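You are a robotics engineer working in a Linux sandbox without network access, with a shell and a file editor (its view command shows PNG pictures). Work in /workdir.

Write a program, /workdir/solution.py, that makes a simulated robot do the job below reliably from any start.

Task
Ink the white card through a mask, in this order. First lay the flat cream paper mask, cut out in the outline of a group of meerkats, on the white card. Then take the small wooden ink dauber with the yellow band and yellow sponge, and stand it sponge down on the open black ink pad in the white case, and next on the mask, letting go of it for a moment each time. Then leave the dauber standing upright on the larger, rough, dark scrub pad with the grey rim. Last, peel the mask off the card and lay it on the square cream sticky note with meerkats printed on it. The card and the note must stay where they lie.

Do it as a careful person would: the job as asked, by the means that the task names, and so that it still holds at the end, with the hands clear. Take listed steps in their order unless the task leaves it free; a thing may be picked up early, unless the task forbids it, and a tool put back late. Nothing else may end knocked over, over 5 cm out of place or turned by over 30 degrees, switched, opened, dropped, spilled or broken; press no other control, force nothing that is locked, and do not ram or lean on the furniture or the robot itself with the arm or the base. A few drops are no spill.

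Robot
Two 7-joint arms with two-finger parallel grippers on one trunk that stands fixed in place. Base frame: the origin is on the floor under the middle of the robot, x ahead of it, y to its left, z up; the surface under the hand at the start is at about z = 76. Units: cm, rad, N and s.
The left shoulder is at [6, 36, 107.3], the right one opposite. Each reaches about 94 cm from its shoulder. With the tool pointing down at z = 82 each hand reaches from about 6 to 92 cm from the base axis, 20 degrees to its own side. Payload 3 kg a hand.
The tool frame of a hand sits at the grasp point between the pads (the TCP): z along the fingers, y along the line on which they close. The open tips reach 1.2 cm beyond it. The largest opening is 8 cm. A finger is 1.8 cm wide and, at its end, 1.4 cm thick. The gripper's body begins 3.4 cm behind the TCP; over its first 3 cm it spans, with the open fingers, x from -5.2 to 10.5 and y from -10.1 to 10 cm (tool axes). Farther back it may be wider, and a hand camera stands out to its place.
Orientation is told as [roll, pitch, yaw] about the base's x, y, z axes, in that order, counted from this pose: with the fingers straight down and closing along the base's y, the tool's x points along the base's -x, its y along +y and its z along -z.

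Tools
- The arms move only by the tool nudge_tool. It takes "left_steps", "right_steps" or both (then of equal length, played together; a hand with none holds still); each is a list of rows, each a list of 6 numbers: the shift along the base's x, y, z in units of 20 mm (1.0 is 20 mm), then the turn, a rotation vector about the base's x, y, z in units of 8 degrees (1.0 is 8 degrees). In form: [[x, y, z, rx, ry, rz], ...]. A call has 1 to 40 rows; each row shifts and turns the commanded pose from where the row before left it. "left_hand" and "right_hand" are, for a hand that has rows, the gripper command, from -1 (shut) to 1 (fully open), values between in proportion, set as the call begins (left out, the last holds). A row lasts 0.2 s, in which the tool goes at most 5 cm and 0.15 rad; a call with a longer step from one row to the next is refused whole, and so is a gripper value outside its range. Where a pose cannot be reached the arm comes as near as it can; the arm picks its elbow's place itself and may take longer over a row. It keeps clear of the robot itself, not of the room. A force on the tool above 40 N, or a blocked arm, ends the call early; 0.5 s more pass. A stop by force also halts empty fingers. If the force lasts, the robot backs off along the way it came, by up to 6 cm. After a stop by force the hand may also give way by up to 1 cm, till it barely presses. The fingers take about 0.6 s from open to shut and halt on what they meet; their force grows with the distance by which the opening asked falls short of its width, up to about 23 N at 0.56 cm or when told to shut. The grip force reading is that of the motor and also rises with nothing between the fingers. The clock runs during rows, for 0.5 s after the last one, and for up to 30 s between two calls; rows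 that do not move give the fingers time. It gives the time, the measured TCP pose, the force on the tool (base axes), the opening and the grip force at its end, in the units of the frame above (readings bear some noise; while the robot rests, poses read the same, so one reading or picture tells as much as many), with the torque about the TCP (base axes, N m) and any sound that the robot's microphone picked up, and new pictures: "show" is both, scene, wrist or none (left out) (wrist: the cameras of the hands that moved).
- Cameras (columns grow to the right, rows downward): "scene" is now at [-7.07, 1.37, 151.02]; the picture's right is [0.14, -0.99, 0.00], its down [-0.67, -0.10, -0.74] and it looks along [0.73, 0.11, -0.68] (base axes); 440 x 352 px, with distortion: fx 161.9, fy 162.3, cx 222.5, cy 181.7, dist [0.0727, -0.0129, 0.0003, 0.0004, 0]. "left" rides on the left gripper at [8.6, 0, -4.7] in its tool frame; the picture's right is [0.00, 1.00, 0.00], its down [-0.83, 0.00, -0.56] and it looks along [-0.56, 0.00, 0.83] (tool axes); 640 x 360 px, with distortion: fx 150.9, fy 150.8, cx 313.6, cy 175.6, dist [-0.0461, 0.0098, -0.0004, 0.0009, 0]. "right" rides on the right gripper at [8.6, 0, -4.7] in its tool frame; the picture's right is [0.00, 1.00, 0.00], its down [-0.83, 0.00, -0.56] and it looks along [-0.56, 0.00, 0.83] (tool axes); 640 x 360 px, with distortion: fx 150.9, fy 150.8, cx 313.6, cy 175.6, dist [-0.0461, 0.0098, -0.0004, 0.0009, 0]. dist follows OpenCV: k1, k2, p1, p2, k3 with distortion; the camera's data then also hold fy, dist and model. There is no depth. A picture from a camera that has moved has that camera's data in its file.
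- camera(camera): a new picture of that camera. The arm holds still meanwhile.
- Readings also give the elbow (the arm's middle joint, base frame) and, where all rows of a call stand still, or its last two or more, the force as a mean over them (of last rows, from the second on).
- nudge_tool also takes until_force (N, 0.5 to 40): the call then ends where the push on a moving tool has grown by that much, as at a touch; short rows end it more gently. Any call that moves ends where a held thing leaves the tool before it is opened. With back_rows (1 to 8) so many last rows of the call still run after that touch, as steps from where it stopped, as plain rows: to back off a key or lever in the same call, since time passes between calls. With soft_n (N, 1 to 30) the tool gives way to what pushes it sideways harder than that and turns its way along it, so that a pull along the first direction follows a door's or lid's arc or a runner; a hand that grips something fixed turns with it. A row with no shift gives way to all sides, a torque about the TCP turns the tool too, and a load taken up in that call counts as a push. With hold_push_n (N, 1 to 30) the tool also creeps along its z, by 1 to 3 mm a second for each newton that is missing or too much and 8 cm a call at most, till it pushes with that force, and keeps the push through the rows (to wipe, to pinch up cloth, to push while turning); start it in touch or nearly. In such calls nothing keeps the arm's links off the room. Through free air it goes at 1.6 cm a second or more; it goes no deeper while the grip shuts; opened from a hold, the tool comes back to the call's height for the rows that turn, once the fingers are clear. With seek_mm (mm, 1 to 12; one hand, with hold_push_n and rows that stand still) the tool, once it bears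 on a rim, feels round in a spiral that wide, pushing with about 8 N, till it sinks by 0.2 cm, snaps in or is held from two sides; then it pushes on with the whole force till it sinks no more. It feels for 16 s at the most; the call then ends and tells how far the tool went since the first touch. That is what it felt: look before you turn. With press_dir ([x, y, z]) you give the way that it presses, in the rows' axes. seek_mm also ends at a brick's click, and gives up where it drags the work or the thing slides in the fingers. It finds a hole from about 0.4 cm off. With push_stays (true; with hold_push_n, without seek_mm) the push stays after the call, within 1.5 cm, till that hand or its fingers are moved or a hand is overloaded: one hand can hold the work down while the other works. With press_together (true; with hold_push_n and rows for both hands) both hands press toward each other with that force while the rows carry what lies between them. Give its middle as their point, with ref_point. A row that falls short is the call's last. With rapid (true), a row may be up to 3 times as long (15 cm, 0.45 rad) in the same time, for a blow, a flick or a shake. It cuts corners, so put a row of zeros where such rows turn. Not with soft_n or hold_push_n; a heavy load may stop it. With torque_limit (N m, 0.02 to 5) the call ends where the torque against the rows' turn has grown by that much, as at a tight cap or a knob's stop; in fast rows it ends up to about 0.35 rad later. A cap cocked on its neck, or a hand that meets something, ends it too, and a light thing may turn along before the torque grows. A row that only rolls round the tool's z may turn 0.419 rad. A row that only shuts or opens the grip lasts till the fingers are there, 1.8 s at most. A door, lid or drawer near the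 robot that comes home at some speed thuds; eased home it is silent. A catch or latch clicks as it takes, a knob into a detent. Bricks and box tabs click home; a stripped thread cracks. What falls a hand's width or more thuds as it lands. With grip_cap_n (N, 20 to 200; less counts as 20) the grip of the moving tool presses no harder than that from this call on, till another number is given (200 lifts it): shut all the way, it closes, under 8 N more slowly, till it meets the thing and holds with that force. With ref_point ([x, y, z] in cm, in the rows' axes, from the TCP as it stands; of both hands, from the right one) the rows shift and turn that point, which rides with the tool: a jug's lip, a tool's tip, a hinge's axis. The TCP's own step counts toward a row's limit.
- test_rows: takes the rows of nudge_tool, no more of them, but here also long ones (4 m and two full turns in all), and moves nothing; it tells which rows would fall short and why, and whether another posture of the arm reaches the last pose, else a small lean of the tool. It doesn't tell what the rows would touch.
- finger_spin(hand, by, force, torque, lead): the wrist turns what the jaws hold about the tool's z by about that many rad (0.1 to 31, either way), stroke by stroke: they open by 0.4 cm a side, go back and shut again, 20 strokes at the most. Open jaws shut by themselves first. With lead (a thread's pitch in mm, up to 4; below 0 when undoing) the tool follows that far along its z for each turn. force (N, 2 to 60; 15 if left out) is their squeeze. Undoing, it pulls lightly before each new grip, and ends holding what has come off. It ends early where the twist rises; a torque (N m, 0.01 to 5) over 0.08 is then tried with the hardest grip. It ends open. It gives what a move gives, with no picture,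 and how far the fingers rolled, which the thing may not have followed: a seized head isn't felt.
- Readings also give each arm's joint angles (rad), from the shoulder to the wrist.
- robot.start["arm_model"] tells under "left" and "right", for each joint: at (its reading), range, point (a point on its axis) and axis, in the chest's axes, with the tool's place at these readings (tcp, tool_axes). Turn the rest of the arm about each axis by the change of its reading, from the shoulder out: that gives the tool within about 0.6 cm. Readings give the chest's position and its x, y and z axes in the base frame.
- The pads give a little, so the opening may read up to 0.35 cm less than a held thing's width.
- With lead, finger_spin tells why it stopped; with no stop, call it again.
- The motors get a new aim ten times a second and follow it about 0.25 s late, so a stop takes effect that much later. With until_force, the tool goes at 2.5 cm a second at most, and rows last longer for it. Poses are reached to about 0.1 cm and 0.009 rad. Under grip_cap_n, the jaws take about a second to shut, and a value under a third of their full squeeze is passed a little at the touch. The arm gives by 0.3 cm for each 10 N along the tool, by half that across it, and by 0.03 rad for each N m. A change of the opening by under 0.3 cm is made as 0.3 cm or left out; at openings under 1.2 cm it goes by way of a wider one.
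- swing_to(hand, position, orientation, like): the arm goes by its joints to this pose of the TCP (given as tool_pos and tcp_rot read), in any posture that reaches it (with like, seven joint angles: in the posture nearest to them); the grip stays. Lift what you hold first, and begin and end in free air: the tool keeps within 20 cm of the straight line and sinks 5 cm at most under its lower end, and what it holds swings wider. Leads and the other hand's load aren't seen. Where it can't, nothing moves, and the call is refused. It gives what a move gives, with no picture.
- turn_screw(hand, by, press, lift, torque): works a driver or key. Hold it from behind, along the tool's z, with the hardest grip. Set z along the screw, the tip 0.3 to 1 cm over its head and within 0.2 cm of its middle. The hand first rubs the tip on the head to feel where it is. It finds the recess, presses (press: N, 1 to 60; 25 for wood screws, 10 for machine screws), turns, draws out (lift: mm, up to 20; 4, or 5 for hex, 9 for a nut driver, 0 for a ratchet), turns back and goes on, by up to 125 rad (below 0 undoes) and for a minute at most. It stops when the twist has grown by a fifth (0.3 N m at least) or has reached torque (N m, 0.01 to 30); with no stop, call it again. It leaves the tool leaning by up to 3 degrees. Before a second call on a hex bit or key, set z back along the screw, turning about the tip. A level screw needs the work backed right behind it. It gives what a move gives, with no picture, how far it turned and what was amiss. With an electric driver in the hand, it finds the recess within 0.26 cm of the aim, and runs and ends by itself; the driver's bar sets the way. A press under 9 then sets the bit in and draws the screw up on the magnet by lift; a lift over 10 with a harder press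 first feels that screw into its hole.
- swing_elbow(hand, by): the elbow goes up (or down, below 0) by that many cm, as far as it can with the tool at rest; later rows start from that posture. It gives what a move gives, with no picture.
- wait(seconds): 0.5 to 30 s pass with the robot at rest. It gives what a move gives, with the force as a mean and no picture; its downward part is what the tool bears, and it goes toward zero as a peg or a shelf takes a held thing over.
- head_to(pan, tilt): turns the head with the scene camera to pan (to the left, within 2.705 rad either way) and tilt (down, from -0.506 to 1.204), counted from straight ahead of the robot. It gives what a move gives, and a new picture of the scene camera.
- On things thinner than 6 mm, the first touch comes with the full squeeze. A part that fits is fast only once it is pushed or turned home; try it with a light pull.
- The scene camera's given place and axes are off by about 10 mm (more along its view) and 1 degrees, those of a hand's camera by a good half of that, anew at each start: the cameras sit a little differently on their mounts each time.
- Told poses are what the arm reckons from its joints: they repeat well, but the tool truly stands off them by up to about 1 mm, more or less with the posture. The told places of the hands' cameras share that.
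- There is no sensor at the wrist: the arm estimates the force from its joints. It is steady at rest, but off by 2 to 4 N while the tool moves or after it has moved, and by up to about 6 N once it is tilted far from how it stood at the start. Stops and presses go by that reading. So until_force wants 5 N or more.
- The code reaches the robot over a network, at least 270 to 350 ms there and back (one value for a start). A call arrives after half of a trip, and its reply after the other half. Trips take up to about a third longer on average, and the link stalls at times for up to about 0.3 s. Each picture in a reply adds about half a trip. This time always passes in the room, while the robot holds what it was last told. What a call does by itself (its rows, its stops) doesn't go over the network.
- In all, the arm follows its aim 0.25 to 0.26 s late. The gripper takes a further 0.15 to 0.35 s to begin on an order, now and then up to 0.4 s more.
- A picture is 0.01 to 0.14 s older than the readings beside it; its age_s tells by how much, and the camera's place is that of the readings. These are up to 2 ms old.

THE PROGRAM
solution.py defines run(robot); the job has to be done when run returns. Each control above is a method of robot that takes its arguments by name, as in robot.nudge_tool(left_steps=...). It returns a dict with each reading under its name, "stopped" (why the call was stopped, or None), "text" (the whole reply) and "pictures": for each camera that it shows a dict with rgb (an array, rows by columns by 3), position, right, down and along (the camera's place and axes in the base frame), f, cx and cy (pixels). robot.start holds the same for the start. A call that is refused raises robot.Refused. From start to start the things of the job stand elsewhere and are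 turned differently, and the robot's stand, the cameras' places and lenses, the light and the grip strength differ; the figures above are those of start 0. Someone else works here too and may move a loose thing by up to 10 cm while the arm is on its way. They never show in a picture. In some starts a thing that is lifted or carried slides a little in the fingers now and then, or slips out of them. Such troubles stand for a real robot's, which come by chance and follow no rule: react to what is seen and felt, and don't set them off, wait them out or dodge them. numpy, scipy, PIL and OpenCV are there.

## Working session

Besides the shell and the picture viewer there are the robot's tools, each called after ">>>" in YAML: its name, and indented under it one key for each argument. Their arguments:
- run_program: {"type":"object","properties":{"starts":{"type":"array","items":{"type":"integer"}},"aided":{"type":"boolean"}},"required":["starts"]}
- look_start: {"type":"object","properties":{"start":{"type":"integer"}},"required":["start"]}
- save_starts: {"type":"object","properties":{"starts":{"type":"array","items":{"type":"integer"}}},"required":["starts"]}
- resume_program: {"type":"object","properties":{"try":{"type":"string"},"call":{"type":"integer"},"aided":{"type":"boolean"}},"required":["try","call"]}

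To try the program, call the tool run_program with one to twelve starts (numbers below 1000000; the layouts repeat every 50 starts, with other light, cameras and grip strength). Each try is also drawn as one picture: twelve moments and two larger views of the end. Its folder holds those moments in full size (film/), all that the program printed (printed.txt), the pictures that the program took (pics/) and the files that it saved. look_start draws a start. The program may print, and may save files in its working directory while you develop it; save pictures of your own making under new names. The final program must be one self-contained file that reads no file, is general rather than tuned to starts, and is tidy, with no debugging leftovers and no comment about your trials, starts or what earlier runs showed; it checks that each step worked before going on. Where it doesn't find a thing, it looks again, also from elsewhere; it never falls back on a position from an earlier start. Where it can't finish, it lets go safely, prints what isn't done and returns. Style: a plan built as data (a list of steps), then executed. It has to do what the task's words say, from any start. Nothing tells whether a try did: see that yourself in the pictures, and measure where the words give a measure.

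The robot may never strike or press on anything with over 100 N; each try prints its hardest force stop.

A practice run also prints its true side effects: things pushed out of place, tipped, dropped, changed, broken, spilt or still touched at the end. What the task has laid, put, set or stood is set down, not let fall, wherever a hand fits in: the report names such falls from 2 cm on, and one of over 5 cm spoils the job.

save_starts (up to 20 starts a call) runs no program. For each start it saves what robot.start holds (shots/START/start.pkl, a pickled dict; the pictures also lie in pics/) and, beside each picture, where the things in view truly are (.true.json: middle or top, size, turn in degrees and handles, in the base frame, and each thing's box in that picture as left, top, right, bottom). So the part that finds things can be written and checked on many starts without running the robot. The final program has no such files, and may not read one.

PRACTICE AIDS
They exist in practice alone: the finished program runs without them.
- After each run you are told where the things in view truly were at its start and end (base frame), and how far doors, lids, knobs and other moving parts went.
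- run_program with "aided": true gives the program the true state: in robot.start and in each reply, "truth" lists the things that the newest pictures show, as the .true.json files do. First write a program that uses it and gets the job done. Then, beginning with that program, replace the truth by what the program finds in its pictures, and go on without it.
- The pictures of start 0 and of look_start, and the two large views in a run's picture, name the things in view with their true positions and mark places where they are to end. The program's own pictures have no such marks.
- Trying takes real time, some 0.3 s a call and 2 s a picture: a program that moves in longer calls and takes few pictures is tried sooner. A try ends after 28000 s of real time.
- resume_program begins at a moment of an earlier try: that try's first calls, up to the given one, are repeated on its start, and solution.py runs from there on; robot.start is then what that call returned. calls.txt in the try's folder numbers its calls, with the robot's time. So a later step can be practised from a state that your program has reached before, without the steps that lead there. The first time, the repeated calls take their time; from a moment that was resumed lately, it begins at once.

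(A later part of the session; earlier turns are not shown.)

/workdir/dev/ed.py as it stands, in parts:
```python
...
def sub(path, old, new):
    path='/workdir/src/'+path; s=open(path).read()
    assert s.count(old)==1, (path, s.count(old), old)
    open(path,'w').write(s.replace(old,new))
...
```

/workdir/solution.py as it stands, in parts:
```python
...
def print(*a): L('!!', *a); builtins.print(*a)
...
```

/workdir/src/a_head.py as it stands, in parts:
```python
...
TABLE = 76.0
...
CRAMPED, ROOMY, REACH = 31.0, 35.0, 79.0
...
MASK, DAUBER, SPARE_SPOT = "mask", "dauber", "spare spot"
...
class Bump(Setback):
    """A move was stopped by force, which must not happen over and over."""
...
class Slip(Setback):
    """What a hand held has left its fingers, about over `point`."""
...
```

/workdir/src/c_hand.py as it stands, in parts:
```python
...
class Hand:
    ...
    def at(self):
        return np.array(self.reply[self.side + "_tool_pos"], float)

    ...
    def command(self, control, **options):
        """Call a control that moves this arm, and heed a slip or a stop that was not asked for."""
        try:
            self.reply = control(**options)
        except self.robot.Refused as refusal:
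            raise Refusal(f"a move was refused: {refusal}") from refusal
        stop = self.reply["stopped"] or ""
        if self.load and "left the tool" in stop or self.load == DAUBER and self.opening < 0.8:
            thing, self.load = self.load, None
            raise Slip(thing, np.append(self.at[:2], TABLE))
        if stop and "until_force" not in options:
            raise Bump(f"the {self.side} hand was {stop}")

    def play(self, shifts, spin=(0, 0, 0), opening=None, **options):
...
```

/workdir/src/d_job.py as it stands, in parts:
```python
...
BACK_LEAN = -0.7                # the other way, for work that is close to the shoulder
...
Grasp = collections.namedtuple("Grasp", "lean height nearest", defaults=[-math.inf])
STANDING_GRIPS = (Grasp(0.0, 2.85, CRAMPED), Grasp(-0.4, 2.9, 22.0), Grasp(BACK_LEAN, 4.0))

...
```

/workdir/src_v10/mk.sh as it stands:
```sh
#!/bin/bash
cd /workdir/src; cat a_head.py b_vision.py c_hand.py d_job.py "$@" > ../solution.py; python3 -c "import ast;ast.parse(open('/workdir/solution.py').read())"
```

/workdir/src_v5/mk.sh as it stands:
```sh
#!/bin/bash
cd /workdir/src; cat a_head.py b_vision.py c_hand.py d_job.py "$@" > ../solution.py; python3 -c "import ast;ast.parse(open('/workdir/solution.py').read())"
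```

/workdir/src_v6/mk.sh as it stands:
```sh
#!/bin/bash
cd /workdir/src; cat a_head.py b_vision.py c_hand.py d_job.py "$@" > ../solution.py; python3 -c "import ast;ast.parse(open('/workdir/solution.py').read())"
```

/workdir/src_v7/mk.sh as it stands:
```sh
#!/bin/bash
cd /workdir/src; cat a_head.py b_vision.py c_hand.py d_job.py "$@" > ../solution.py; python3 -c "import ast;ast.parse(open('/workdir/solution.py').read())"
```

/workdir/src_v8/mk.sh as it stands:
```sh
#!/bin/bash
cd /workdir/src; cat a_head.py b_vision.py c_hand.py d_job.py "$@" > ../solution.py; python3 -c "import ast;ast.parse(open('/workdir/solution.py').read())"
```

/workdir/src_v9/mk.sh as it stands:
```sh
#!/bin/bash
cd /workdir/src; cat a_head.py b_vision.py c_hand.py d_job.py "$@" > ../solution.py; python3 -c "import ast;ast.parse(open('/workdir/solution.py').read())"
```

```bash
cd /workdir; cp -r src src_v11; cat > /tmp/e.py <<'EOF'
exec(open('/workdir/dev/ed.py').read())
sub(d, 'STANDING_GRIPS = (Grasp(0.0, 2.85, CRAMPED), Grasp(-0.4, 2.9, 22.0), Grasp(BACK_LEAN, 4.0))',
       'STANDING_GRIPS = (Grasp(0.0, 2.85, CRAMPED), Grasp(BACK_LEAN, 4.0))')
sub(c, '''        if self.load and "left the tool" in stop or self.load == DAUBER and self.opening < 0.8:
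            thing, self.load = self.load, None
            raise Slip(thing, np.append(self.at[:2], TABLE))
        if stop and "until_force" not in options:
            raise Bump(f"the {self.side} hand was {stop}")
''', '''        emptied = "left the tool" in stop
        if self.load and emptied or self.load == DAUBER and self.opening < 0.8:
            thing, self.load = self.load, None
            raise Slip(thing, np.append(self.at[:2], TABLE))
        if stop and "until_force" not in options:
            raise (Setback if emptied else Bump)(f"the {self.side} hand was {stop}")
''')
EOF
python3 /tmp/e.py; cd src; ./mk.sh z_dev.py; cat b_vision.py
```

```text
# ---------------------------------------------------------------- seeing

class View:
    """A hand camera's picture together with the geometry that it was taken in."""

    def __init__(self, picture, tcp, tool, opening, mount):
        self.picture, self.tcp, self.tool, self.opening = picture, tcp, tool, opening
        red, green, blue = np.moveaxis(picture["rgb"].astype(np.float32) + 6.0, -1, 0)
        self.layers = {"light": np.log((red + green + blue) / 3), "blue": np.log(blue / red),
                       "yellow": np.log(np.minimum(red, green) / blue)}
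        self.set_mount(mount)

    def set_mount(self, mount):
        """Put the camera at a place in the tool frame, with a roll about its line of sight."""
        if mount is None:
            mount = np.append((self.picture["position"] - self.tcp) @ self.tool, 0.0)
        told = np.array([self.picture[axis] for axis in ("right", "down", "along")], float)
        self.mount, self.eye = mount, self.tcp + self.tool @ mount[:3]
        self.axes = turn(mount[3]) @ told

    def project(self, points):
        lens = self.picture
        ray = (np.asarray(points, float) - self.eye) @ self.axes.T
        depth = np.maximum(ray[..., 2], 1e-3)
        x, y = ray[..., 0] / depth, ray[..., 1] / depth
        k1, k2, p1, p2, k3 = lens["dist"]
        r2 = np.minimum(x * x + y * y, 9.0)
        radial = 1 + r2 * (k1 + r2 * (k2 + r2 * k3))
        u = lens["f"] * (x * radial + 2 * p1 * x * y + p2 * (r2 + 2 * x * x)) + lens["cx"]
        v = lens["fy"] * (y * radial + p1 * (r2 + 2 * y * y) + 2 * p2 * x * y) + lens["cy"]
        return np.stack([u, v], -1)

    def unproject(self, pixel, z):
        """The point at height z that shows at this pixel."""
        lens = self.picture
        matrix = np.array([[lens["f"], 0, lens["cx"]], [0, lens["fy"], lens["cy"]], [0, 0, 1]])
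        flat = cv2.undistortPoints(np.array([[pixel]], float), matrix, np.asarray(lens["dist"]))
        ray = np.append(flat.ravel(), 1.0) @ self.axes
        return self.eye + ray * (z - self.eye[2]) / min(ray[2], -1e-3)

    def pad_marks(self):
        """For each finger pad, the column of its inner side and the row of its tip."""
        half = self.opening / 2
        return np.array([(self.project(self.tcp + self.tool @ [-0.9, side * half, 0.6])[0],
                          self.project(self.tcp + self.tool @ [0.9, side * (half + 0.5), 0.92])[1])
                         for side in (-1, 1)])

    def clear(self, pixels):
        """Which pixels lie in the picture and are not hidden by the hand."""
        (left, tip), (right, _) = self.pad_marks()
        u, v = pixels[..., 0], pixels[..., 1]
        outside = np.maximum(left - u, u - right)
        lowest = np.where(outside < -4, tip + 45, tip - 4 + np.clip(outside - 35, 0, 45))
        return (u > 1) & (u < self.picture["rgb"].shape[1] - 2) & (v > 1) & (v < lowest)

    def sample(self, layer, points):
        """A layer's values at these points, and whether each of them is in sight."""
        pixels = self.project(points)
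        values = ndimage.map_coordinates(self.layers[layer], [pixels[..., 1], pixels[..., 0]],
                                         order=1, mode="nearest")
        return values, self.clear(pixels)


def lattice(half_x, half_y, step):
    return np.meshgrid(*(step * np.arange(-round(half / step), round(half / step) + 1)
                         for half in (half_x, half_y)), indexing="ij")


def edge_along(profile, start, way):
    """Where a brightness profile, followed out of a dark area near `start`, is half way up."""
    near = np.arange(start - 4, start + 5)
    steepest = near[np.argmax(way * np.gradient(profile)[near])]
    span = steepest + way * np.arange(-3, 4)
    rising = np.maximum.accumulate(profile[span])
    return float(np.interp((rising[0] + rising[-1]) / 2, rising, span))


def find_mount(view):
    """The camera's mount as the black finger pads show it, or None if they are not distinct."""
    grey = np.exp(view.layers["light"])
    dark = cv2.GaussianBlur(grey, (0, 0), 0.8) < 0.47 * np.percentile(grey[195:275, 230:400], 60)
    labels, count = ndimage.label(ndimage.binary_opening(dark, np.ones((7, 7))))
    blobs = [np.nonzero(labels == k) for k in range(1, count + 1)]
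    marks = []
    for side, (column, row) in zip((-1, 1), view.pad_marks()):
        near = [(v, u) for v, u in blobs if 250 < len(u) < 1400
                and math.hypot(u.mean() - column - 9 * side, v.mean() - row - 18) < 36]
        if len(near) != 1:
            return None
        v, u = near[0]
        inner = u.max() if side < 0 else u.min()
        tip = edge_along(grey[:, inner + side * np.arange(5, 13)].mean(1), v.min(), -1)
        marks.append((edge_along(grey[round(tip) + np.arange(10, 18)].mean(0), inner, -side), tip))

    def misfit(mount):
        view.set_mount(mount)
        return np.append(view.pad_marks() - marks, 15 * mount[3])

    return optimize.least_squares(misfit, view.mount).x


def find_patch(view, patch, around, radius):
    """The best place for a rectangle whose four sides all show the patch's contrast."""
    step, blur = 0.2, 0.25
    half = np.array(patch.size) / 2
    x, y = lattice(*[radius + np.hypot(*half) + 1] * 2, step)
    sides = np.round(half / step).astype(int)

    def best_at(heading):
        frame = Place(np.array([*around[:2], patch.z]), heading)
        values, seen = view.sample(patch.layer, frame.point(x, y))
        seen = ndimage.minimum_filter(seen, 5)
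        slopes = [ndimage.gaussian_filter(values, blur / step, order) * 3 * blur / step
                  / patch.contrast for order in ((1, 0), (0, 1))]
        weight = seen * np.exp(-(ndimage.maximum_filter(np.hypot(*slopes), 5) / 5) ** 2)
        support = []
        for axis, slope in enumerate(slopes):
            line = ndimage.uniform_filter1d(np.tanh(slope) * weight, 2 * sides[1 - axis], 1 - axis)
            support += [np.roll(line, sides[axis], axis), -np.roll(line, -sides[axis], axis)]
        score = (np.min(support, 0) + np.mean(support, 0)) / 2 * (np.hypot(x, y) <= radius)
        k = np.unravel_index(np.argmax(score), score.shape)
        return Place(frame.point(x[k], y[k]), heading, float(score[k]))

    period = math.pi / 2 if half[0] == half[1] else math.pi
    found = max(map(best_at, np.arange(-period / 2, period / 2, period / 30)), key=score_of)
    return max(map(best_at, found.heading + np.radians(np.arange(-3, 4))), key=score_of)


def score_of(place):
    return place.score


def mask_stencil(x, y, blur):
    """The mask's softened silhouette at points of its own frame, and the points near it."""
    step, half = 0.04, 150
    shape = np.zeros((2 * half + 1,) * 2, np.uint8)
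    cv2.fillPoly(shape, [np.round(MASK_OUTLINE[:, ::-1] / step + half).astype(np.int32)], 1)
    depth = (ndimage.distance_transform_edt(shape) - ndimage.distance_transform_edt(1 - shape))
    depth = ndimage.map_coordinates(depth * step, [x / step + half, y / step + half],
                                    order=1, mode="nearest")
    return 0.5 + 0.5 * np.tanh(depth / blur), depth > -0.9


def find_mask(view, z, contrast, around, radius):
    """The mask lying flat at height z, where it is bluer than its ground by about `contrast`."""
    step = 0.2
    frame = Place(np.array([*around[:2], z]))
    x, y = lattice(radius + 5, radius + 5, step)
    values, seen = view.sample("blue", frame.point(x, y))
    values, seen = (values / contrast).astype(np.float32), seen.astype(np.float32)
    headings = np.radians(np.arange(-180, 180, 12))
    tx, ty = lattice(5, 5, step)
    cos, sin = np.cos(headings)[:, None, None], np.sin(headings)[:, None, None]
    best = Place(frame.at, 0.0, -1.0)
    for heading, shape, near in zip(headings, *mask_stencil(cos * tx + sin * ty,
                                                            cos * ty - sin * tx, 0.25)):
        mean = (near / near.sum()).astype(np.float32)
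        pattern = (mean * (shape - shape[near].mean()) / shape[near].std()).astype(np.float32)
        spread = cv2.filter2D(values ** 2, -1, mean) - cv2.filter2D(values, -1, mean) ** 2
        score = cv2.filter2D(values, -1, pattern) / np.sqrt(np.maximum(spread, 0) + 0.02)
        score *= (cv2.filter2D(seen, -1, mean) > 0.8) & (np.hypot(x, y) <= radius)
        k = np.unravel_index(np.argmax(score), score.shape)
        if score[k] > best.score:
            best = Place(frame.point(x[k], y[k]), heading, float(score[k]))
    return fit_mask(view, contrast, best) if best.score > 0.5 else best


def fit_mask(view, contrast, guess):
    """Refine the mask's place on its outline, leaving out the head, which may be turned up, and
    whatever is hidden by a thing of quite another colour."""
    x, y = lattice(4.0, 4.4, 0.08)
    shape, near = mask_stencil(x, y, 0.15)
    colour, seen = view.sample("blue", guess.point(x, y))
    hidden = ndimage.maximum_filter(np.abs((colour - np.median(colour[near])) / contrast) > 3.4, 9)
    near &= (x < 1.8) & seen & ~hidden
    if near.sum() < 1500:
        return Place(guess.at, guess.heading, 0.0)
    x, y = x[near], y[near]
    terms = np.column_stack([shape[near], np.ones_like(x), x, y])
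    solver = np.linalg.pinv(terms)

    def explain(change):
        place = Place(guess.point(change[0], change[1]), guess.heading + change[2] / 3)
        values = view.sample("blue", place.point(x, y))[0] / contrast
        weights = solver @ values
        signal = max(weights[0], 0.0) * terms[:, 0].std()
        place.score = signal / math.sqrt(signal ** 2 + np.var(values - terms @ weights) + 0.005)
        return place

    simplex = np.vstack([np.zeros(3), 0.2 * np.eye(3)])
    fit = optimize.minimize(lambda change: -explain(change).score, simplex[0], method="Nelder-Mead",
                            options={"initial_simplex": simplex, "xatol": 0.004, "fatol": 1e-4})
    return explain(fit.x)


def head_reach(view, contrast, mask):
    """How far the head reaches along the mask's x: less than HEAD_TIP if it is turned up."""
    along = np.arange(0.8, 3.6, 0.02)
    x, y = np.meshgrid(along, HEAD_Y + np.linspace(-0.2, 0.2, 9), indexing="ij")
    profile = view.sample("blue", mask.point(x, y))[0].mean(1) / contrast
    level = (np.median(profile[along < 1.6]) + np.median(profile[along > 3.1])) / 2
    return float(along[0] + 0.02 * np.count_nonzero(profile > level))


def shading(view, place):
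    """How dark print and ink make the paper round a place."""
    values = view.sample("light", place.point(*lattice(1.2, 2.4, 0.1)))[0]
    return ndimage.gaussian_filter(np.percentile(values, 80) - values, 3)


def draw_dauber(view, foot, axis):
    """How yellow the dauber would show: a picture cut-out and its upper left pixel."""
    heights = np.arange(0.0, 5.01, 0.1)
    radii, shades = (np.interp(heights, DAUBER_PROFILE[:, 0], DAUBER_PROFILE[:, k]) for k in (1, 2))
    angles = np.linspace(0, 2 * math.pi, 20, endpoint=False)
    ring = np.column_stack([np.cos(angles), np.sin(angles)]) @ np.linalg.svd([axis])[2][1:]
    discs = view.project(foot + heights[:, None, None] * axis + radii[:, None, None] * ring)
    margin = 2 + 0.3 * np.ptp(discs[0], axis=0).max()
    corner = np.floor(discs.min((0, 1)) - margin).astype(int)
    size = np.minimum(np.ceil(discs.max((0, 1)) + margin).astype(int) - corner, 200)
    canvas = np.zeros(3 * size[::-1], np.float32)
    for k in np.argsort(heights * np.dot(view.eye - foot, axis)):
        outline = np.round((discs[k] - corner) * 3 + 1).astype(np.int32)
        cv2.fillConvexPoly(canvas, outline, float(shades[k]))
    small = cv2.resize(canvas, tuple(int(n) for n in size), interpolation=cv2.INTER_AREA)
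    return cv2.GaussianBlur(small, (0, 0), 1.0), corner


def match_dauber(view, yellow, place):
    """Slide the drawn dauber over the picture near a place; gives the place where it fits best."""
    axis = place.along(1) - place.at
    start = place.along(-DAUBER_MIDDLE) + DAUBER_RADIUS * UP if place.fallen else place.at
    foot, border, score = start, 220, 0.0
    padded = cv2.copyMakeBorder(yellow, *[border] * 4, cv2.BORDER_CONSTANT, value=0)
    for reach in (12, 3):
        band = view.project(foot + DAUBER_BAND * axis)
        if not view.clear(band):
            return replace(place, score=0.0)
        drawn, corner = draw_dauber(view, foot, axis)
        left, top = np.maximum(corner + border - reach, 0)
        height, width = np.array(drawn.shape) + 2 * reach
        window = padded[top:top + height, left:left + width]
        gain = cv2.matchTemplate(window, drawn, cv2.TM_CCOEFF) / (drawn.var() * drawn.size + 1e-6)
        scores = cv2.matchTemplate(window, drawn, cv2.TM_CCOEFF_NORMED) * np.clip(gain / 0.5, 0, 1)
        scores = cv2.resize(scores, None, fx=5, fy=5, interpolation=cv2.INTER_CUBIC)
        _, score, _, peak = cv2.minMaxLoc(scores)
        band = band + (np.array(peak) - 2) / 5 - reach
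        foot = view.unproject(band, foot[2] + DAUBER_BAND * axis[2]) - DAUBER_BAND * axis
    return replace(place, at=place.at + foot - start, score=float(score))


def yellow_spots(view, wood):
    """How much yellower than the table's wood each pixel is, up to 1, and where that peaks."""
    yellow = np.clip(view.layers["yellow"] - wood - 0.03, 0, None).astype(np.float32) / 0.3
    lit = np.clip((np.exp(view.layers["light"]) - 25) / 20, 0, 1)
    smooth = cv2.GaussianBlur(yellow * lit, (0, 0), 1.2)
    rows, columns = np.nonzero((smooth == ndimage.maximum_filter(smooth, 9)) & (smooth > 0.5))
    spots = np.column_stack([columns, rows]).astype(float)
    return np.minimum(yellow, 1) * lit, spots[view.clear(spots)]


def find_dauber(view, wood, ground, around, radius):
    """The dauber, standing or fallen; `ground` gives the height of what lies under a point."""
    yellow, spots = yellow_spots(view, wood)

    def under(spot, height):
        for z in (INK_PAD.z, SCRUB_PAD.z, PAPER, TABLE):
            point = view.unproject(spot, z + height) - height * UP
            if ground(point) >= z:
                break
        return point

    guesses = []
    for spot in spots:
        guesses.append(Place(under(spot, DAUBER_BAND)))
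        end = under(spot, DAUBER_RADIUS)
        for heading in np.radians(np.arange(0, 360, 20)):
            for drop in {0.0, end[2] - ground(Place(end, heading).point(-3.5, 0))}:
                lying = Place(end, heading, fallen=True, slope=math.asin(drop / 4))
                guesses.append(replace(lying, at=lying.along(DAUBER_MIDDLE - DAUBER_BAND)))
    best = max((match_dauber(view, yellow, guess) for guess in guesses
                if np.linalg.norm(guess.at[:2] - around[:2]) < radius),
               key=score_of, default=Place(around, score=0.0))
    variants = []
    if best.fallen:
        variants = [replace(way, heading=way.heading + change) for way in (best, best.reversed())
                    for change in np.radians(np.arange(-12, 13, 3))]
    elif 0.5 < best.score < 0.85:
        for heading, slope in itertools.product(np.radians(np.arange(0, 360, 30)), (0.12, 0.24)):
            askew = Place(best.at, heading, slope=slope)
            shift = best.along(DAUBER_BAND) - askew.along(DAUBER_BAND)
            variants.append(replace(askew, at=best.at + shift * (1, 1, 0)))
    return max([best, *(match_dauber(view, yellow, place) for place in variants)], key=score_of)
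```

>>> run_program:
  starts: [47,95,131,133]
  aided: true

```text
start 47: the program ran to its end; ended at 585 s after 302 calls; force stops 0; side effects: none; picture: runs/114_start47/film.png
truly, at the start (base frame, cm): flat meerkat mask middle [41.4, 0.0, 76.0], its own corners [[40.0, 3.4, 76.0], [40.0, -3.4, 76.0], [43.9, -1.2, 76.0], [44.1, -0.1, 76.0]], 100% lying open; white stamped card middle [55.9, 5.6, 76.3], its own corners [[50.8, 11.9, 76.3], [50.8, -0.8, 76.3], [61.0, -0.8, 76.3], [61.0, 11.9, 76.3]], 100% lying open; yellow ink dauber middle [38.9, 9.3, 78.5], turned 134.0 degrees; black ink pad middle [69.3, -16.2, 77.7], turned -84.0 degrees; stamp scrub pad middle [35.3, 36.7, 76.7], turned -7.0 degrees; stamped sticky note middle [53.8, -9.3, 76.5], its own corners [[50.0, -5.5, 76.3], [50.0, -13.1, 76.3], [57.6, -13.0, 76.8], [57.5, -5.4, 76.8]], 100% lying open; ink pad lid middle [69.3, -16.2, 76.7], turned -84.0 degrees; blue cap middle [71.0, 43.0, 77.6], turned -90.0 degrees; blue ink cube middle [71.0, 43.0, 76.8], turned -90.0 degrees; red cap middle [69.0, 50.0, 77.6], turned -90.0 degrees; red ink cube middle [69.0, 50.0, 76.8], turned -90.0 degrees; grid paper pad middle [61.7, -2.1, 76.1], turned -90.0 degrees; lid of the red ink pad middle [64.7, -45.0, 77.7], turned to -0.0 degrees (shut 0.0, open 170.0); red ink pad middle [65.0, -45.0, 76.7], turned -90.0 degrees; disc magnet middle [54.0, 63.6, 77.4], turned -90.0 degrees; disc magnet middle [51.3, 63.6, 77.4], turned -90.0 degrees
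truly, at the end (base frame, cm): flat meerkat mask middle [53.1, -9.4, 76.4], its own corners [[51.6, -6.1, 76.3], [51.9, -12.8, 76.3], [54.6, -10.5, 77.2], [54.6, -9.4, 77.3]], 100% lying open; white stamped card middle [56.0, 5.5, 76.3], its own corners [[50.9, 11.8, 76.3], [50.9, -0.9, 76.3], [61.1, -0.8, 76.3], [61.0, 11.9, 76.3]], 100% lying open; yellow ink dauber middle [35.3, 36.8, 79.9], turned 46.0 degrees; black ink pad middle [69.4, -16.1, 77.7], turned -84.0 degrees; stamp scrub pad middle [35.3, 36.7, 76.7], turned -7.0 degrees; stamped sticky note middle [53.8, -9.3, 76.3], its own corners [[50.0, -5.5, 76.3], [50.1, -13.1, 76.3], [57.6, -13.1, 76.3], [57.6, -5.5, 76.3]], 100% lying open; cream card middle [51.5, -46.0, 76.0], its own corners [[47.5, -41.0, 76.0], [48.1, -51.4, 76.0], [55.5, -51.0, 76.0], [54.9, -40.6, 76.0]], 100% lying open; lid of the red ink pad middle [64.7, -45.0, 77.7], turned to -0.0 degrees (shut 0.0, open 170.0); red ink pad middle [65.0, -45.0, 76.7], turned -90.0 degrees; blue card middle [51.0, -60.0, 76.0], its own corners [[47.7, -54.5, 76.0], [46.9, -65.0, 76.0], [54.3, -65.5, 76.0], [55.1, -55.0, 76.0]], 100% lying open; blue cap middle [71.0, 43.0, 77.6], turned -90.0 degrees; red cap middle [69.0, 50.0, 77.6], turned -90.0 degrees; blue ink cube middle [71.0, 43.0, 76.8], turned -90.0 degrees; red ink cube middle [69.0, 50.0, 76.8], turned -90.0 degrees; lid of the blue ink pad middle [64.7, -60.0, 77.7], turned to -0.0 degrees (shut 0.0, open 170.0); blue ink pad middle [65.0, -60.0, 76.7], turned -90.0 degrees
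truly, parts that move: lid of the red ink pad turns from 0 (shut) to 170 (open) degrees: -0 at the start, -0 to -0 on the way, -0 at the end; lid of the blue ink pad turns from 0 (shut) to 170 (open) degrees: -0 at the start, -0 to -0 on the way, -0 at the end

start 95: the program ran to its end; ended at 647 s after 310 calls; force stops 0; side effects: none; picture: runs/114_start95/film.png
truly, at the start (base frame, cm): flat meerkat mask middle [46.4, -5.0, 76.0], its own corners [[45.0, -1.6, 76.0], [45.0, -8.4, 76.0], [48.9, -6.2, 76.0], [49.1, -5.1, 76.0]], 100% lying open; white stamped card middle [60.9, 0.5, 76.3], its own corners [[55.8, 6.9, 76.3], [55.8, -5.8, 76.3], [66.0, -5.8, 76.3], [66.0, 6.9, 76.3]], 100% lying open; yellow ink dauber middle [35.0, -30.1, 78.5], turned 151.0 degrees; black ink pad middle [74.3, -21.2, 77.7], turned -84.0 degrees; stamp scrub pad middle [45.0, 39.1, 76.7], turned 141.0 degrees; stamped sticky note middle [58.8, -14.3, 76.5], its own corners [[55.0, -10.5, 76.3], [55.0, -18.1, 76.3], [62.6, -18.1, 76.8], [62.5, -10.5, 76.8]], 100% lying open; ink pad lid middle [74.3, -21.2, 76.7], turned -84.0 degrees; lid of the red ink pad middle [69.7, -50.0, 77.7], turned to -0.0 degrees (shut 0.0, open 170.0); meerkat stamp middle [74.1, 4.4, 78.3], turned -87.0 degrees; red ink pad middle [70.0, -50.0, 76.7], turned -90.0 degrees; cream card middle [56.5, -51.0, 76.0], its own corners [[52.5, -46.0, 76.0], [53.1, -56.4, 76.0], [60.5, -56.1, 76.0], [59.9, -45.6, 76.0]], 100% lying open; blue cap middle [76.0, 38.0, 77.6], turned -90.0 degrees; large acrylic block middle [74.8, 3.9, 77.1], turned -86.0 degrees; blue ink cube middle [76.0, 38.0, 76.8], turned -90.0 degrees; grid paper pad middle [66.7, -7.1, 76.1], turned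 -90.0 degrees; red cap middle [74.0, 45.0, 77.6], turned -90.0 degrees
truly, at the end (base frame, cm): flat meerkat mask middle [58.2, -14.6, 76.5], its own corners [[56.5, -11.3, 76.3], [57.2, -18.0, 76.3], [59.6, -15.6, 77.4], [59.6, -14.5, 77.4]], 100% lying open; white stamped card middle [61.0, 0.5, 76.3], its own corners [[55.9, 6.8, 76.3], [55.9, -5.9, 76.3], [66.1, -5.9, 76.3], [66.1, 6.8, 76.3]], 100% lying open; yellow ink dauber middle [45.0, 39.2, 79.9], turned 117.0 degrees; black ink pad middle [74.3, -21.1, 77.7], turned -84.0 degrees; stamp scrub pad middle [45.0, 39.1, 76.7], turned 141.0 degrees; stamped sticky note middle [58.8, -14.3, 76.3], its own corners [[55.0, -10.5, 76.3], [55.1, -18.1, 76.3], [62.6, -18.1, 76.3], [62.5, -10.5, 76.3]], 100% lying open; cream card middle [56.5, -51.0, 76.0], its own corners [[52.5, -46.0, 76.0], [53.1, -56.4, 76.0], [60.5, -56.1, 76.0], [59.9, -45.6, 76.0]], 100% lying open; disc magnet middle [56.3, 58.6, 77.4], turned -90.0 degrees; disc magnet middle [59.0, 58.6, 77.4], turned -90.0 degrees; lid of the red ink pad middle [69.7, -50.0, 77.7], turned to -0.0 degrees (shut 0.0, open 170.0); red ink pad middle [70.0, -50.0, 76.7], turned -90.0 degrees; blue card middle [56.0, -65.0, 76.0], its own corners [[52.7, -59.5, 76.0], [51.9, -70.0, 76.0], [59.3, -70.5, 76.0], [60.0, -60.0, 76.0]], 100% lying open; red cap middle [74.0, 45.0, 77.6], turned -90.0 degrees; red ink cube middle [74.0, 45.0, 76.8], turned -90.0 degrees; blue cap middle [76.0, 38.0, 77.6], turned -90.0 degrees; blue ink cube middle [76.0, 38.0, 76.8], turned -90.0 degrees
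truly, parts that move: lid of the red ink pad turns from 0 (shut) to 170 (open) degrees: -0 at the start, -0 to -0 on the way, -0 at the end; lid of the blue ink pad turns from 0 (shut) to 170 (open) degrees: -0 at the start, -0 to -0 on the way, -0 at the end; lid of the stamping press turns from 0 (shut) to 112 (open) degrees: 112 at the start, 112 to 112 on the way, 112 at the end
stand the dauber on the ink pad: the dauber slipped out of the fingers

start 131: the program ran to its end; ended at 772 s after 374 calls; force stops 0; side effects: none; picture: runs/114_start131/film.png
truly, at the start (base frame, cm): flat meerkat mask middle [41.4, 5.0, 76.0], its own corners [[40.0, 8.4, 76.0], [40.0, 1.6, 76.0], [43.9, 3.8, 76.0], [44.1, 4.9, 76.0]], 100% lying open; white stamped card middle [55.9, 10.5, 76.3], its own corners [[50.8, 16.9, 76.3], [50.8, 4.2, 76.3], [61.0, 4.2, 76.3], [61.0, 16.9, 76.3]], 100% lying open; yellow ink dauber middle [32.7, -3.3, 78.5], turned -128.0 degrees; black ink pad middle [69.3, -11.2, 77.7], turned -84.0 degrees; stamp scrub pad middle [30.1, 20.6, 76.7], turned -82.0 degrees; stamped sticky note middle [53.8, -4.3, 76.5], its own corners [[50.0, -0.5, 76.3], [50.0, -8.1, 76.3], [57.6, -8.1, 76.8], [57.5, -0.5, 76.8]], 100% lying open; meerkat stamp middle [69.1, 14.4, 78.3], turned -87.0 degrees; large acrylic block middle [69.8, 13.9, 77.1], turned -86.0 degrees; grid paper pad middle [61.7, 2.9, 76.1], turned -90.0 degrees; ink pad lid middle [69.3, -11.2, 76.7], turned -84.0 degrees; blue cap middle [71.0, 48.0, 77.6], turned -90.0 degrees; lid of the red ink pad middle [64.7, -40.0, 77.7], turned to -0.0 degrees (shut 0.0, open 170.0); blue ink cube middle [71.0, 48.0, 76.8], turned -90.0 degrees; red ink pad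 middle [65.0, -40.0, 76.7], turned -90.0 degrees; small acrylic block middle [87.0, 25.0, 76.8], turned -95.0 degrees; cream card middle [51.5, -41.0, 76.0], its own corners [[47.5, -36.0, 76.0], [48.1, -46.4, 76.0], [55.5, -46.1, 76.0], [54.9, -35.6, 76.0]], 100% lying open
truly, at the end (base frame, cm): flat meerkat mask middle [53.5, -4.3, 76.5], its own corners [[52.2, -0.9, 76.3], [52.2, -7.7, 76.3], [54.7, -5.5, 77.5], [54.7, -4.4, 77.4]], 100% lying open; white stamped card middle [56.0, 10.5, 76.3], its own corners [[50.9, 16.8, 76.3], [50.9, 4.1, 76.3], [61.1, 4.1, 76.3], [61.1, 16.8, 76.3]], 100% lying open; yellow ink dauber middle [29.5, 21.3, 79.9], turned 16.0 degrees; black ink pad middle [69.4, -11.1, 77.7], turned -84.0 degrees; stamp scrub pad middle [30.1, 20.6, 76.7], turned -82.0 degrees; stamped sticky note middle [53.8, -4.3, 76.3], its own corners [[50.0, -0.5, 76.3], [50.1, -8.1, 76.3], [57.6, -8.1, 76.3], [57.6, -0.5, 76.3]], 100% lying open; cream card middle [51.5, -41.0, 76.0], its own corners [[47.5, -36.0, 76.0], [48.1, -46.4, 76.0], [55.5, -46.1, 76.0], [54.9, -35.6, 76.0]], 100% lying open; blue card middle [51.0, -55.0, 76.0], its own corners [[47.7, -49.5, 76.0], [46.9, -60.0, 76.0], [54.3, -60.5, 76.0], [55.0, -50.0, 76.0]], 100% lying open; lid of the red ink pad middle [64.7, -40.0, 77.7], turned to -0.0 degrees (shut 0.0, open 170.0); red ink pad middle [65.0, -40.0, 76.7], turned -90.0 degrees; lid of the blue ink pad middle [64.7, -55.0, 77.7], turned to -0.0 degrees (shut 0.0, open 170.0); blue ink pad middle [65.0, -55.0, 76.7], turned -90.0 degrees; blue cap middle [71.0, 48.0, 77.6], turned -90.0 degrees; blue ink cube middle [71.0, 48.0, 76.8], turned -90.0 degrees; red cap middle [69.0, 55.0, 77.6], turned -90.0 degrees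; red ink cube middle [69.0, 55.0, 76.8], turned -90.0 degrees
truly, parts that move: lid of the red ink pad turns from 0 (shut) to 170 (open) degrees: -0 at the start, -0 to -0 on the way, -0 at the end; lid of the blue ink pad turns from 0 (shut) to 170 (open) degrees: -0 at the start, -0 to -0 on the way, -0 at the end
leave the dauber on the scrub pad: the dauber slipped out of the fingers

start 133: the program ran to its end; ended at 616 s after 301 calls; force stops 0; side effects: none; picture: runs/114_start133/film.png
truly, at the start (base frame, cm): flat meerkat mask middle [46.4, -15.0, 76.0], its own corners [[45.0, -11.6, 76.0], [45.0, -18.4, 76.0], [48.9, -16.2, 76.0], [49.1, -15.1, 76.0]], 100% lying open; white stamped card middle [60.9, -9.5, 76.3], its own corners [[55.8, -3.1, 76.3], [55.8, -15.8, 76.3], [66.0, -15.8, 76.3], [66.0, -3.1, 76.3]], 100% lying open; yellow ink dauber middle [41.0, -13.4, 78.5], turned -47.0 degrees; black ink pad middle [74.3, -31.2, 77.7], turned -84.0 degrees; stamp scrub pad middle [29.9, 23.4, 76.7], turned -11.0 degrees; stamped sticky note middle [58.8, -24.3, 76.5], its own corners [[55.0, -20.5, 76.3], [55.0, -28.1, 76.3], [62.6, -28.1, 76.8], [62.5, -20.5, 76.8]], 100% lying open; meerkat stamp middle [74.1, -5.6, 78.3], turned -87.0 degrees; blue cap middle [76.0, 28.0, 77.6], turned -90.0 degrees; large acrylic block middle [74.8, -6.1, 77.1], turned -86.0 degrees; blue ink cube middle [76.0, 28.0, 76.8], turned -90.0 degrees; red cap middle [74.0, 35.0, 77.6], turned -90.0 degrees; red ink cube middle [74.0, 35.0, 76.8], turned -90.0 degrees; grid paper pad middle [66.7, -17.1, 76.1], turned -90.0 degrees; small acrylic block middle [92.0, 5.0, 76.8], turned -95.0 degrees; ink pad lid middle [74.3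, -31.2, 76.7], turned -84.0 degrees; cream card middle [56.5, -61.0, 76.0], its own corners [[52.5, -56.0, 76.0], [53.1, -66.4, 76.0], [60.5, -66.1, 76.0], [59.9, -55.6, 76.0]], 100% lying open
truly, at the end (base frame, cm): flat meerkat mask middle [58.3, -24.4, 76.5], its own corners [[56.9, -21.0, 76.3], [57.2, -27.8, 76.3], [59.6, -25.4, 77.5], [59.5, -24.3, 77.4]], 100% lying open; white stamped card middle [61.0, -9.5, 76.3], its own corners [[55.9, -3.2, 76.3], [56.0, -15.9, 76.3], [66.2, -15.8, 76.3], [66.1, -3.1, 76.3]], 100% lying open; yellow ink dauber middle [30.0, 23.6, 79.9], turned -163.0 degrees; black ink pad middle [74.4, -31.2, 77.7], turned -84.0 degrees; stamp scrub pad middle [29.9, 23.4, 76.7], turned -11.0 degrees; stamped sticky note middle [58.8, -24.3, 76.3], its own corners [[55.0, -20.5, 76.3], [55.1, -28.1, 76.3], [62.6, -28.1, 76.3], [62.6, -20.5, 76.3]], 100% lying open; disc magnet middle [56.3, 48.6, 77.4], turned -90.0 degrees; disc magnet middle [59.0, 48.6, 77.4], turned -90.0 degrees; cream card middle [56.5, -61.0, 76.0], its own corners [[52.5, -56.0, 76.0], [53.1, -66.4, 76.0], [60.5, -66.1, 76.0], [59.9, -55.6, 76.0]], 100% lying open; stamping press middle [65.5, 55.0, 77.3], turned -90.0 degrees; red cap middle [74.0, 35.0, 77.6], turned -90.0 degrees; red ink cube middle [74.0, 35.0, 76.8], turned -90.0 degrees; grid paper pad middle [66.7, -17.1, 76.1], turned -90.0 degrees; balloon stamp middle [76.2, 55.0, 87.3], turned -90.0 degrees; ink pad lid middle [74.3, -31.2, 76.7], turned -84.0 degrees; lid of the stamping press middle [76.9, 55.0, 87.6], turned to 112.0 degrees (shut 0.0, open 112.0)
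truly, parts that move: lid of the stamping press turns from 0 (shut) to 112 (open) degrees: 112 at the start, 112 to 112 on the way, 112 at the end; lid of the red ink pad turns from 0 (shut) to 170 (open) degrees: -0 at the start, -0 to -0 on the way, -0 at the end
```

```bash
cd /workdir/src; ./mk.sh; cd ..; cp solution.py dev/final_b.py; awk 'length>100' solution.py; wc -l solution.py; python3 -m pyflakes solution.py 2>&1 | head; python3 - <<'EOF'
import ast,re,collections
src=open('/workdir/solution.py').read()
t=ast.parse(src)
names=set()
for n in ast.walk(t):
    if isinstance(n,(ast.FunctionDef,ast.ClassDef)): names.add(n.name)
    if isinstance(n,ast.Name) and isinstance(n.ctx,ast.Store): names.add(n.id)
    if isinstance(n,ast.alias): names.add(n.asname or n.name)
    if isinstance(n,ast.arg): names.add(n.arg)
    if isinstance(n,ast.Attribute) and isinstance(n.ctx,ast.Store): names.add(n.attr)
for n in sorted(names):
    if len(re.findall(r'\b'+re.escape(n)+r'\b',src))<2: print('unused',n)
EOF
grep -nE "truth|open\(|pickle|start [0-9]|run [0-9]|trial" solution.py; ls runs | sed 's/.*_start//' | sort -n | uniq | tr '\n' ' '; ls shots | sort -n | tr '\n' ' '
```

```text
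1151 solution.py
python3.13: No module named pyflakes
unused run
0 2 3 4 5 6 9 13 14 17 18 22 25 26 27 28 32 33 34 38 40 41 42 43 44 45 46 47 48 49 51 52 53 54 55 56 57 58 59 60 61 62 63 64 65 66 67 68 69 70 71 72 73 74 75 76 77 78 79 80 81 82 83 84 85 86 87 88 89 90 91 92 93 94 95 96 97 98 99 100 101 102 103 104 105 106 107 108 109 110 111 112 113 114 115 116 117 118 119 120 121 122 123 124 125 126 127 128 129 130 131 132 133 134 135 136 137 138 139 150 151 152 153 154 155 156 157 158 159 160 161 162 163 164 165 0 1 2 3 4 5 6 7 8 9 10 11 12 13 14 15 16 17 18 19 20 21 22 23 24 25 26 27 28 29 30 31 32 33 34 35 36 37 38 39 58 100 101 102 103 104 105 106 107 108 109 110 111 112 113 114 115 116 117 118 119 120 121 122 123 124 125 126 127 128 129 130 131 132 133 134 135 136 150 151 152 153 154 155 156 157 158 159 160 161 162 163 164 165 166 167 168 169 170 171 172 173 174 175 176 177 178 179 180 181 182 183 184 185 186 187 188 189 200 208 
```

>>> run_program:
  starts: [301,306,310,315,319,324,328,333,337,342,347,349]

```text
start 301: the program ran to its end; ended at 528 s after 258 calls; force stops 0; side effects: none; picture: runs/115_start301/film.png
truly, at the start (base frame, cm): flat meerkat mask middle [46.4, 5.0, 76.0], its own corners [[45.0, 8.4, 76.0], [45.0, 1.6, 76.0], [48.9, 3.8, 76.0], [49.1, 4.9, 76.0]], 100% lying open; white stamped card middle [60.9, 10.5, 76.3], its own corners [[55.8, 16.9, 76.3], [55.8, 4.2, 76.3], [66.0, 4.2, 76.3], [66.0, 16.9, 76.3]], 100% lying open; yellow ink dauber middle [41.3, -25.2, 78.5], turned 128.0 degrees; black ink pad middle [74.3, -11.2, 77.7], turned -84.0 degrees; stamp scrub pad middle [50.7, 33.7, 76.7], turned 175.0 degrees; stamped sticky note middle [58.8, -4.3, 76.5], its own corners [[55.0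, -0.5, 76.3], [55.0, -8.1, 76.3], [62.6, -8.1, 76.8], [62.5, -0.5, 76.8]], 100% lying open; meerkat stamp middle [74.1, 14.4, 78.3], turned -87.0 degrees; large acrylic block middle [74.8, 13.9, 77.1], turned -86.0 degrees; grid paper pad middle [66.7, 2.9, 76.1], turned -90.0 degrees; lid of the red ink pad middle [69.7, -40.0, 77.7], turned to -0.0 degrees (shut 0.0, open 170.0); red ink pad middle [70.0, -40.0, 76.7], turned -90.0 degrees; cream card middle [56.5, -41.0, 76.0], its own corners [[52.5, -36.0, 76.0], [53.1, -46.4, 76.0], [60.5, -46.1, 76.0], [59.9, -35.6, 76.0]], 100% lying open; blue cap middle [76.0, 48.0, 77.6], turned -90.0 degrees; ink pad lid middle [74.3, -11.2, 76.7], turned -84.0 degrees; blue ink cube middle [76.0, 48.0, 76.8], turned -90.0 degrees; red cap middle [74.0, 55.0, 77.6], turned -90.0 degrees
truly, at the end (base frame, cm): flat meerkat mask middle [58.2, -4.3, 76.5], its own corners [[56.9, -0.9, 76.3], [57.0, -7.7, 76.3], [59.4, -5.4, 77.5], [59.4, -4.3, 77.4]], 100% lying open; white stamped card middle [61.2, 10.5, 76.3], its own corners [[56.2, 16.9, 76.3], [56.2, 4.2, 76.3], [66.3, 4.2, 76.3], [66.3, 16.9, 76.3]], 100% lying open; yellow ink dauber middle [50.8, 34.0, 79.9], turned 135.0 degrees; black ink pad middle [74.4, -11.2, 77.7], turned -84.0 degrees; stamp scrub pad middle [50.7, 33.7, 76.7], turned 175.0 degrees; stamped sticky note middle [58.9, -4.3, 76.3], its own corners [[55.1, -0.5, 76.3], [55.1, -8.1, 76.3], [62.7, -8.1, 76.3], [62.6, -0.5, 76.3]], 100% lying open; cream card middle [56.5, -41.0, 76.0], its own corners [[52.5, -36.0, 76.0], [53.1, -46.4, 76.0], [60.5, -46.1, 76.0], [59.9, -35.6, 76.0]], 100% lying open; blue card middle [56.0, -55.0, 76.0], its own corners [[52.7, -49.5, 76.0], [51.9, -60.0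, 76.0], [59.3, -60.5, 76.0], [60.0, -50.0, 76.0]], 100% lying open; lid of the red ink pad middle [69.7, -40.0, 77.7], turned to -0.0 degrees (shut 0.0, open 170.0); red ink pad middle [70.0, -40.0, 76.7], turned -90.0 degrees; lid of the blue ink pad middle [69.7, -55.0, 77.7], turned to -0.0 degrees (shut 0.0, open 170.0); blue ink pad middle [70.0, -55.0, 76.7], turned -90.0 degrees; blue cap middle [76.0, 48.0, 77.6], turned -90.0 degrees; pink card middle [56.5, -69.5, 76.0], its own corners [[52.6, -64.4, 76.0], [53.0, -74.9, 76.0], [60.4, -74.6, 76.0], [60.0, -64.1, 76.0]], 100% lying open; blue ink cube middle [76.0, 48.0, 76.8], turned -90.0 degrees; red cap middle [74.0, 55.0, 77.6], turned -90.0 degrees
truly, parts that move: lid of the red ink pad turns from 0 (shut) to 170 (open) degrees: -0 at the start, -0 to -0 on the way, -0 at the end; lid of the blue ink pad turns from 0 (shut) to 170 (open) degrees: -0 at the start, -0 to -0 on the way, -0 at the end

start 306: the program ran to its end; ended at 559 s after 276 calls; force stops 1, the hardest at 40 N; side effects: none; picture: runs/115_start306/film.png
truly, at the start (base frame, cm): flat meerkat mask middle [41.4, 0.0, 76.0], its own corners [[40.0, 3.4, 76.0], [40.0, -3.4, 76.0], [43.9, -1.2, 76.0], [44.1, -0.1, 76.0]], 100% lying open; white stamped card middle [55.9, 5.6, 76.3], its own corners [[50.8, 11.9, 76.3], [50.8, -0.8, 76.3], [61.0, -0.8, 76.3], [61.0, 11.9, 76.3]], 100% lying open; yellow ink dauber middle [33.5, 6.6, 78.5], turned -94.0 degrees; black ink pad middle [69.3, -16.2, 77.7], turned -84.0 degrees; stamp scrub pad middle [43.1, 42.2, 76.7], turned -157.0 degrees; stamped sticky note middle [53.8, -9.3, 76.5], its own corners [[50.0, -5.5, 76.3], [50.0, -13.1,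 76.3], [57.6, -13.0, 76.8], [57.5, -5.4, 76.8]], 100% lying open; ink pad lid middle [69.3, -16.2, 76.7], turned -84.0 degrees; grid paper pad middle [61.7, -2.1, 76.1], turned -90.0 degrees; blue cap middle [71.0, 43.0, 77.6], turned -90.0 degrees; blue ink cube middle [71.0, 43.0, 76.8], turned -90.0 degrees; red cap middle [69.0, 50.0, 77.6], turned -90.0 degrees; red ink cube middle [69.0, 50.0, 76.8], turned -90.0 degrees; meerkat stamp middle [69.1, 9.4, 78.3], turned -87.0 degrees; large acrylic block middle [69.8, 8.9, 77.1], turned -86.0 degrees; lid of the red ink pad middle [64.7, -45.0, 77.7], turned to -0.0 degrees (shut 0.0, open 170.0); star cling stamp middle [87.6, -13.5, 76.2], turned -100.0 degrees
truly, at the end (base frame, cm): flat meerkat mask middle [53.2, -9.4, 76.5], its own corners [[51.8, -6.0, 76.3], [52.0, -12.8, 76.3], [54.5, -10.5, 77.6], [54.5, -9.4, 77.5]], 100% lying open; white stamped card middle [56.1, 5.5, 76.3], its own corners [[51.0, 11.8, 76.3], [51.0, -0.9, 76.3], [61.2, -0.9, 76.3], [61.2, 11.8, 76.3]], 100% lying open; yellow ink dauber middle [43.2, 42.3, 79.9], turned -99.0 degrees; black ink pad middle [69.4, -16.1, 77.7], turned -84.0 degrees; stamp scrub pad middle [43.1, 42.2, 76.7], turned -157.0 degrees; stamped sticky note middle [53.8, -9.3, 76.3], its own corners [[50.0, -5.5, 76.3], [50.1, -13.1, 76.3], [57.6, -13.1, 76.3], [57.6, -5.5, 76.3]], 100% lying open; cream card middle [51.5, -46.0, 76.0], its own corners [[47.5, -41.0, 76.0], [48.1, -51.4, 76.0], [55.5, -51.0, 76.0], [54.9, -40.6, 76.0]], 100% lying open; lid of the red ink pad middle [64.7, -45.0, 77.7], turned to -0.0 degrees (shut 0.0, open 170.0); red ink pad middle [65.0, -45.0, 76.7], turned -90.0 degrees; blue card middle [51.0, -60.0, 76.0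], its own corners [[47.7, -54.5, 76.0], [46.9, -65.0, 76.0], [54.3, -65.5, 76.0], [55.1, -55.0, 76.0]], 100% lying open; blue cap middle [71.0, 43.0, 77.6], turned -90.0 degrees; red cap middle [69.0, 50.0, 77.6], turned -90.0 degrees; blue ink cube middle [71.0, 43.0, 76.8], turned -90.0 degrees; red ink cube middle [69.0, 50.0, 76.8], turned -90.0 degrees; lid of the blue ink pad middle [64.7, -60.0, 77.7], turned to -0.0 degrees (shut 0.0, open 170.0); blue ink pad middle [65.0, -60.0, 76.7], turned -90.0 degrees
truly, parts that move: lid of the red ink pad turns from 0 (shut) to 170 (open) degrees: -0 at the start, -0 to -0 on the way, -0 at the end; lid of the blue ink pad turns from 0 (shut) to 170 (open) degrees: -0 at the start, -0 to -0 on the way, -0 at the end

start 310: the program ran to its end; ended at 545 s after 271 calls; force stops 0; side effects: none; picture: runs/115_start310/film.png
truly, at the start (base frame, cm): flat meerkat mask middle [51.4, -10.0, 76.0], its own corners [[50.0, -6.6, 76.0], [50.0, -13.4, 76.0], [53.9, -11.2, 76.0], [54.1, -10.1, 76.0]], 100% lying open; white stamped card middle [65.9, -4.5, 76.3], its own corners [[60.8, 1.9, 76.3], [60.8, -10.8, 76.3], [71.0, -10.8, 76.3], [71.0, 1.9, 76.3]], 100% lying open; yellow ink dauber middle [47.1, -26.9, 78.5], turned -39.0 degrees; black ink pad middle [79.3, -26.2, 77.7], turned -84.0 degrees; stamp scrub pad middle [36.3, 21.6, 76.7], turned 180.0 degrees; stamped sticky note middle [63.8, -19.3, 76.5], its own corners [[60.0, -15.5, 76.3], [60.0, -23.1, 76.3], [67.6, -23.1, 76.8], [67.5, -15.5, 76.8]], 100% lying open; meerkat stamp middle [79.1, -0.6, 78.3], turned -87.0 degrees; grid paper pad middle [71.7, -12.1, 76.1], turned -90.0 degrees; large acrylic block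 middle [79.8, -1.1, 77.1], turned -86.0 degrees; ink pad lid middle [79.3, -26.2, 76.7], turned -84.0 degrees; cream card middle [61.5, -56.0, 76.0], its own corners [[57.5, -51.0, 76.0], [58.1, -61.4, 76.0], [65.5, -61.1, 76.0], [64.9, -50.6, 76.0]], 100% lying open
truly, at the end (base frame, cm): flat meerkat mask middle [63.3, -19.5, 76.5], its own corners [[61.9, -16.1, 76.3], [62.1, -22.9, 76.3], [64.5, -20.6, 77.7], [64.5, -19.5, 77.7]], 100% lying open; white stamped card middle [66.1, -4.5, 76.3], its own corners [[61.0, 1.8, 76.3], [61.0, -10.9, 76.3], [71.2, -10.9, 76.3], [71.1, 1.8, 76.3]], 100% lying open; yellow ink dauber middle [36.3, 21.6, 79.9], turned -45.0 degrees; black ink pad middle [79.3, -26.2, 77.7], turned -84.0 degrees; stamp scrub pad middle [36.3, 21.6, 76.7], turned 180.0 degrees; stamped sticky note middle [63.8, -19.3, 76.5], its own corners [[60.0, -15.5, 76.3], [60.1, -23.1, 76.3], [67.6, -23.1, 76.8], [67.5, -15.5, 76.8]], 100% lying open; disc magnet middle [61.3, 53.6, 77.4], turned -90.0 degrees; disc magnet middle [64.0, 53.6, 77.4], turned -90.0 degrees; cream card middle [61.5, -56.0, 76.0], its own corners [[57.5, -51.0, 76.0], [58.1, -61.4, 76.0], [65.5, -61.1, 76.0], [64.9, -50.6, 76.0]], 100% lying open; stamping press middle [70.5, 60.0, 77.3], turned -90.0 degrees; lid of the red ink pad middle [74.7, -55.0, 77.7], turned to -0.0 degrees (shut 0.0, open 170.0); red cap middle [79.0, 40.0, 77.6], turned -90.0 degrees; red ink cube middle [79.0, 40.0, 76.8], turned -90.0 degrees; red ink pad middle [75.0, -55.0, 76.7], turned -90.0 degrees; blue card middle [61.0, -70.0, 76.0], its own corners [[57.7, -64.5, 76.0], [56.9, -75.0, 76.0], [64.3, -75.5, 76.0], [65.0, -65.0, 76.0]], 100% lying open
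truly, parts that move: lid of the red ink pad turns from 0 (shut) to 170 (open) degrees: -0 at the start, -0 to -0 on the way, -0 at the end

start 315: the program ran to its end; ended at 556 s after 282 calls; force stops 0; side effects: none; picture: runs/115_start315/film.png
truly, at the start (base frame, cm): flat meerkat mask middle [41.4, -5.0, 76.0], its own corners [[40.0, -1.6, 76.0], [40.0, -8.4, 76.0], [43.9, -6.2, 76.0], [44.1, -5.1, 76.0]], 100% lying open; white stamped card middle [55.9, 0.5, 76.3], its own corners [[50.8, 6.9, 76.3], [50.8, -5.8, 76.3], [61.0, -5.8, 76.3], [61.0, 6.9, 76.3]], 100% lying open; yellow ink dauber middle [38.6, -39.5, 78.5], turned -46.0 degrees; black ink pad middle [69.3, -21.2, 77.7], turned -84.0 degrees; stamp scrub pad middle [44.2, 29.9, 76.7], turned 103.0 degrees; stamped sticky note middle [53.8, -14.3, 76.5], its own corners [[50.0, -10.5, 76.3], [50.0, -18.1, 76.3], [57.6, -18.1, 76.8], [57.5, -10.5, 76.8]], 100% lying open; meerkat stamp middle [69.1, 4.4, 78.3], turned -87.0 degrees; large acrylic block middle [69.8, 3.9, 77.1], turned -86.0 degrees; ink pad lid middle [69.3, -21.2, 76.7], turned -84.0 degrees; lid of the red ink pad middle [64.7, -50.0, 77.7], turned to -0.0 degrees (shut 0.0, open 170.0); blue cap middle [71.0, 38.0, 77.6], turned -90.0 degrees; red ink pad middle [65.0, -50.0, 76.7], turned -90.0 degrees; blue ink cube middle [71.0, 38.0, 76.8], turned -90.0 degrees; cream card middle [51.5, -51.0, 76.0], its own corners [[47.5, -46.0, 76.0], [48.1, -56.4, 76.0], [55.5, -56.1, 76.0], [54.9, -45.6, 76.0]], 100% lying open; small acrylic block middle [87.0, 15.0, 76.8], turned -95.0 degrees; red cap middle [69.0, 45.0, 77.6], turned -90.0 degrees
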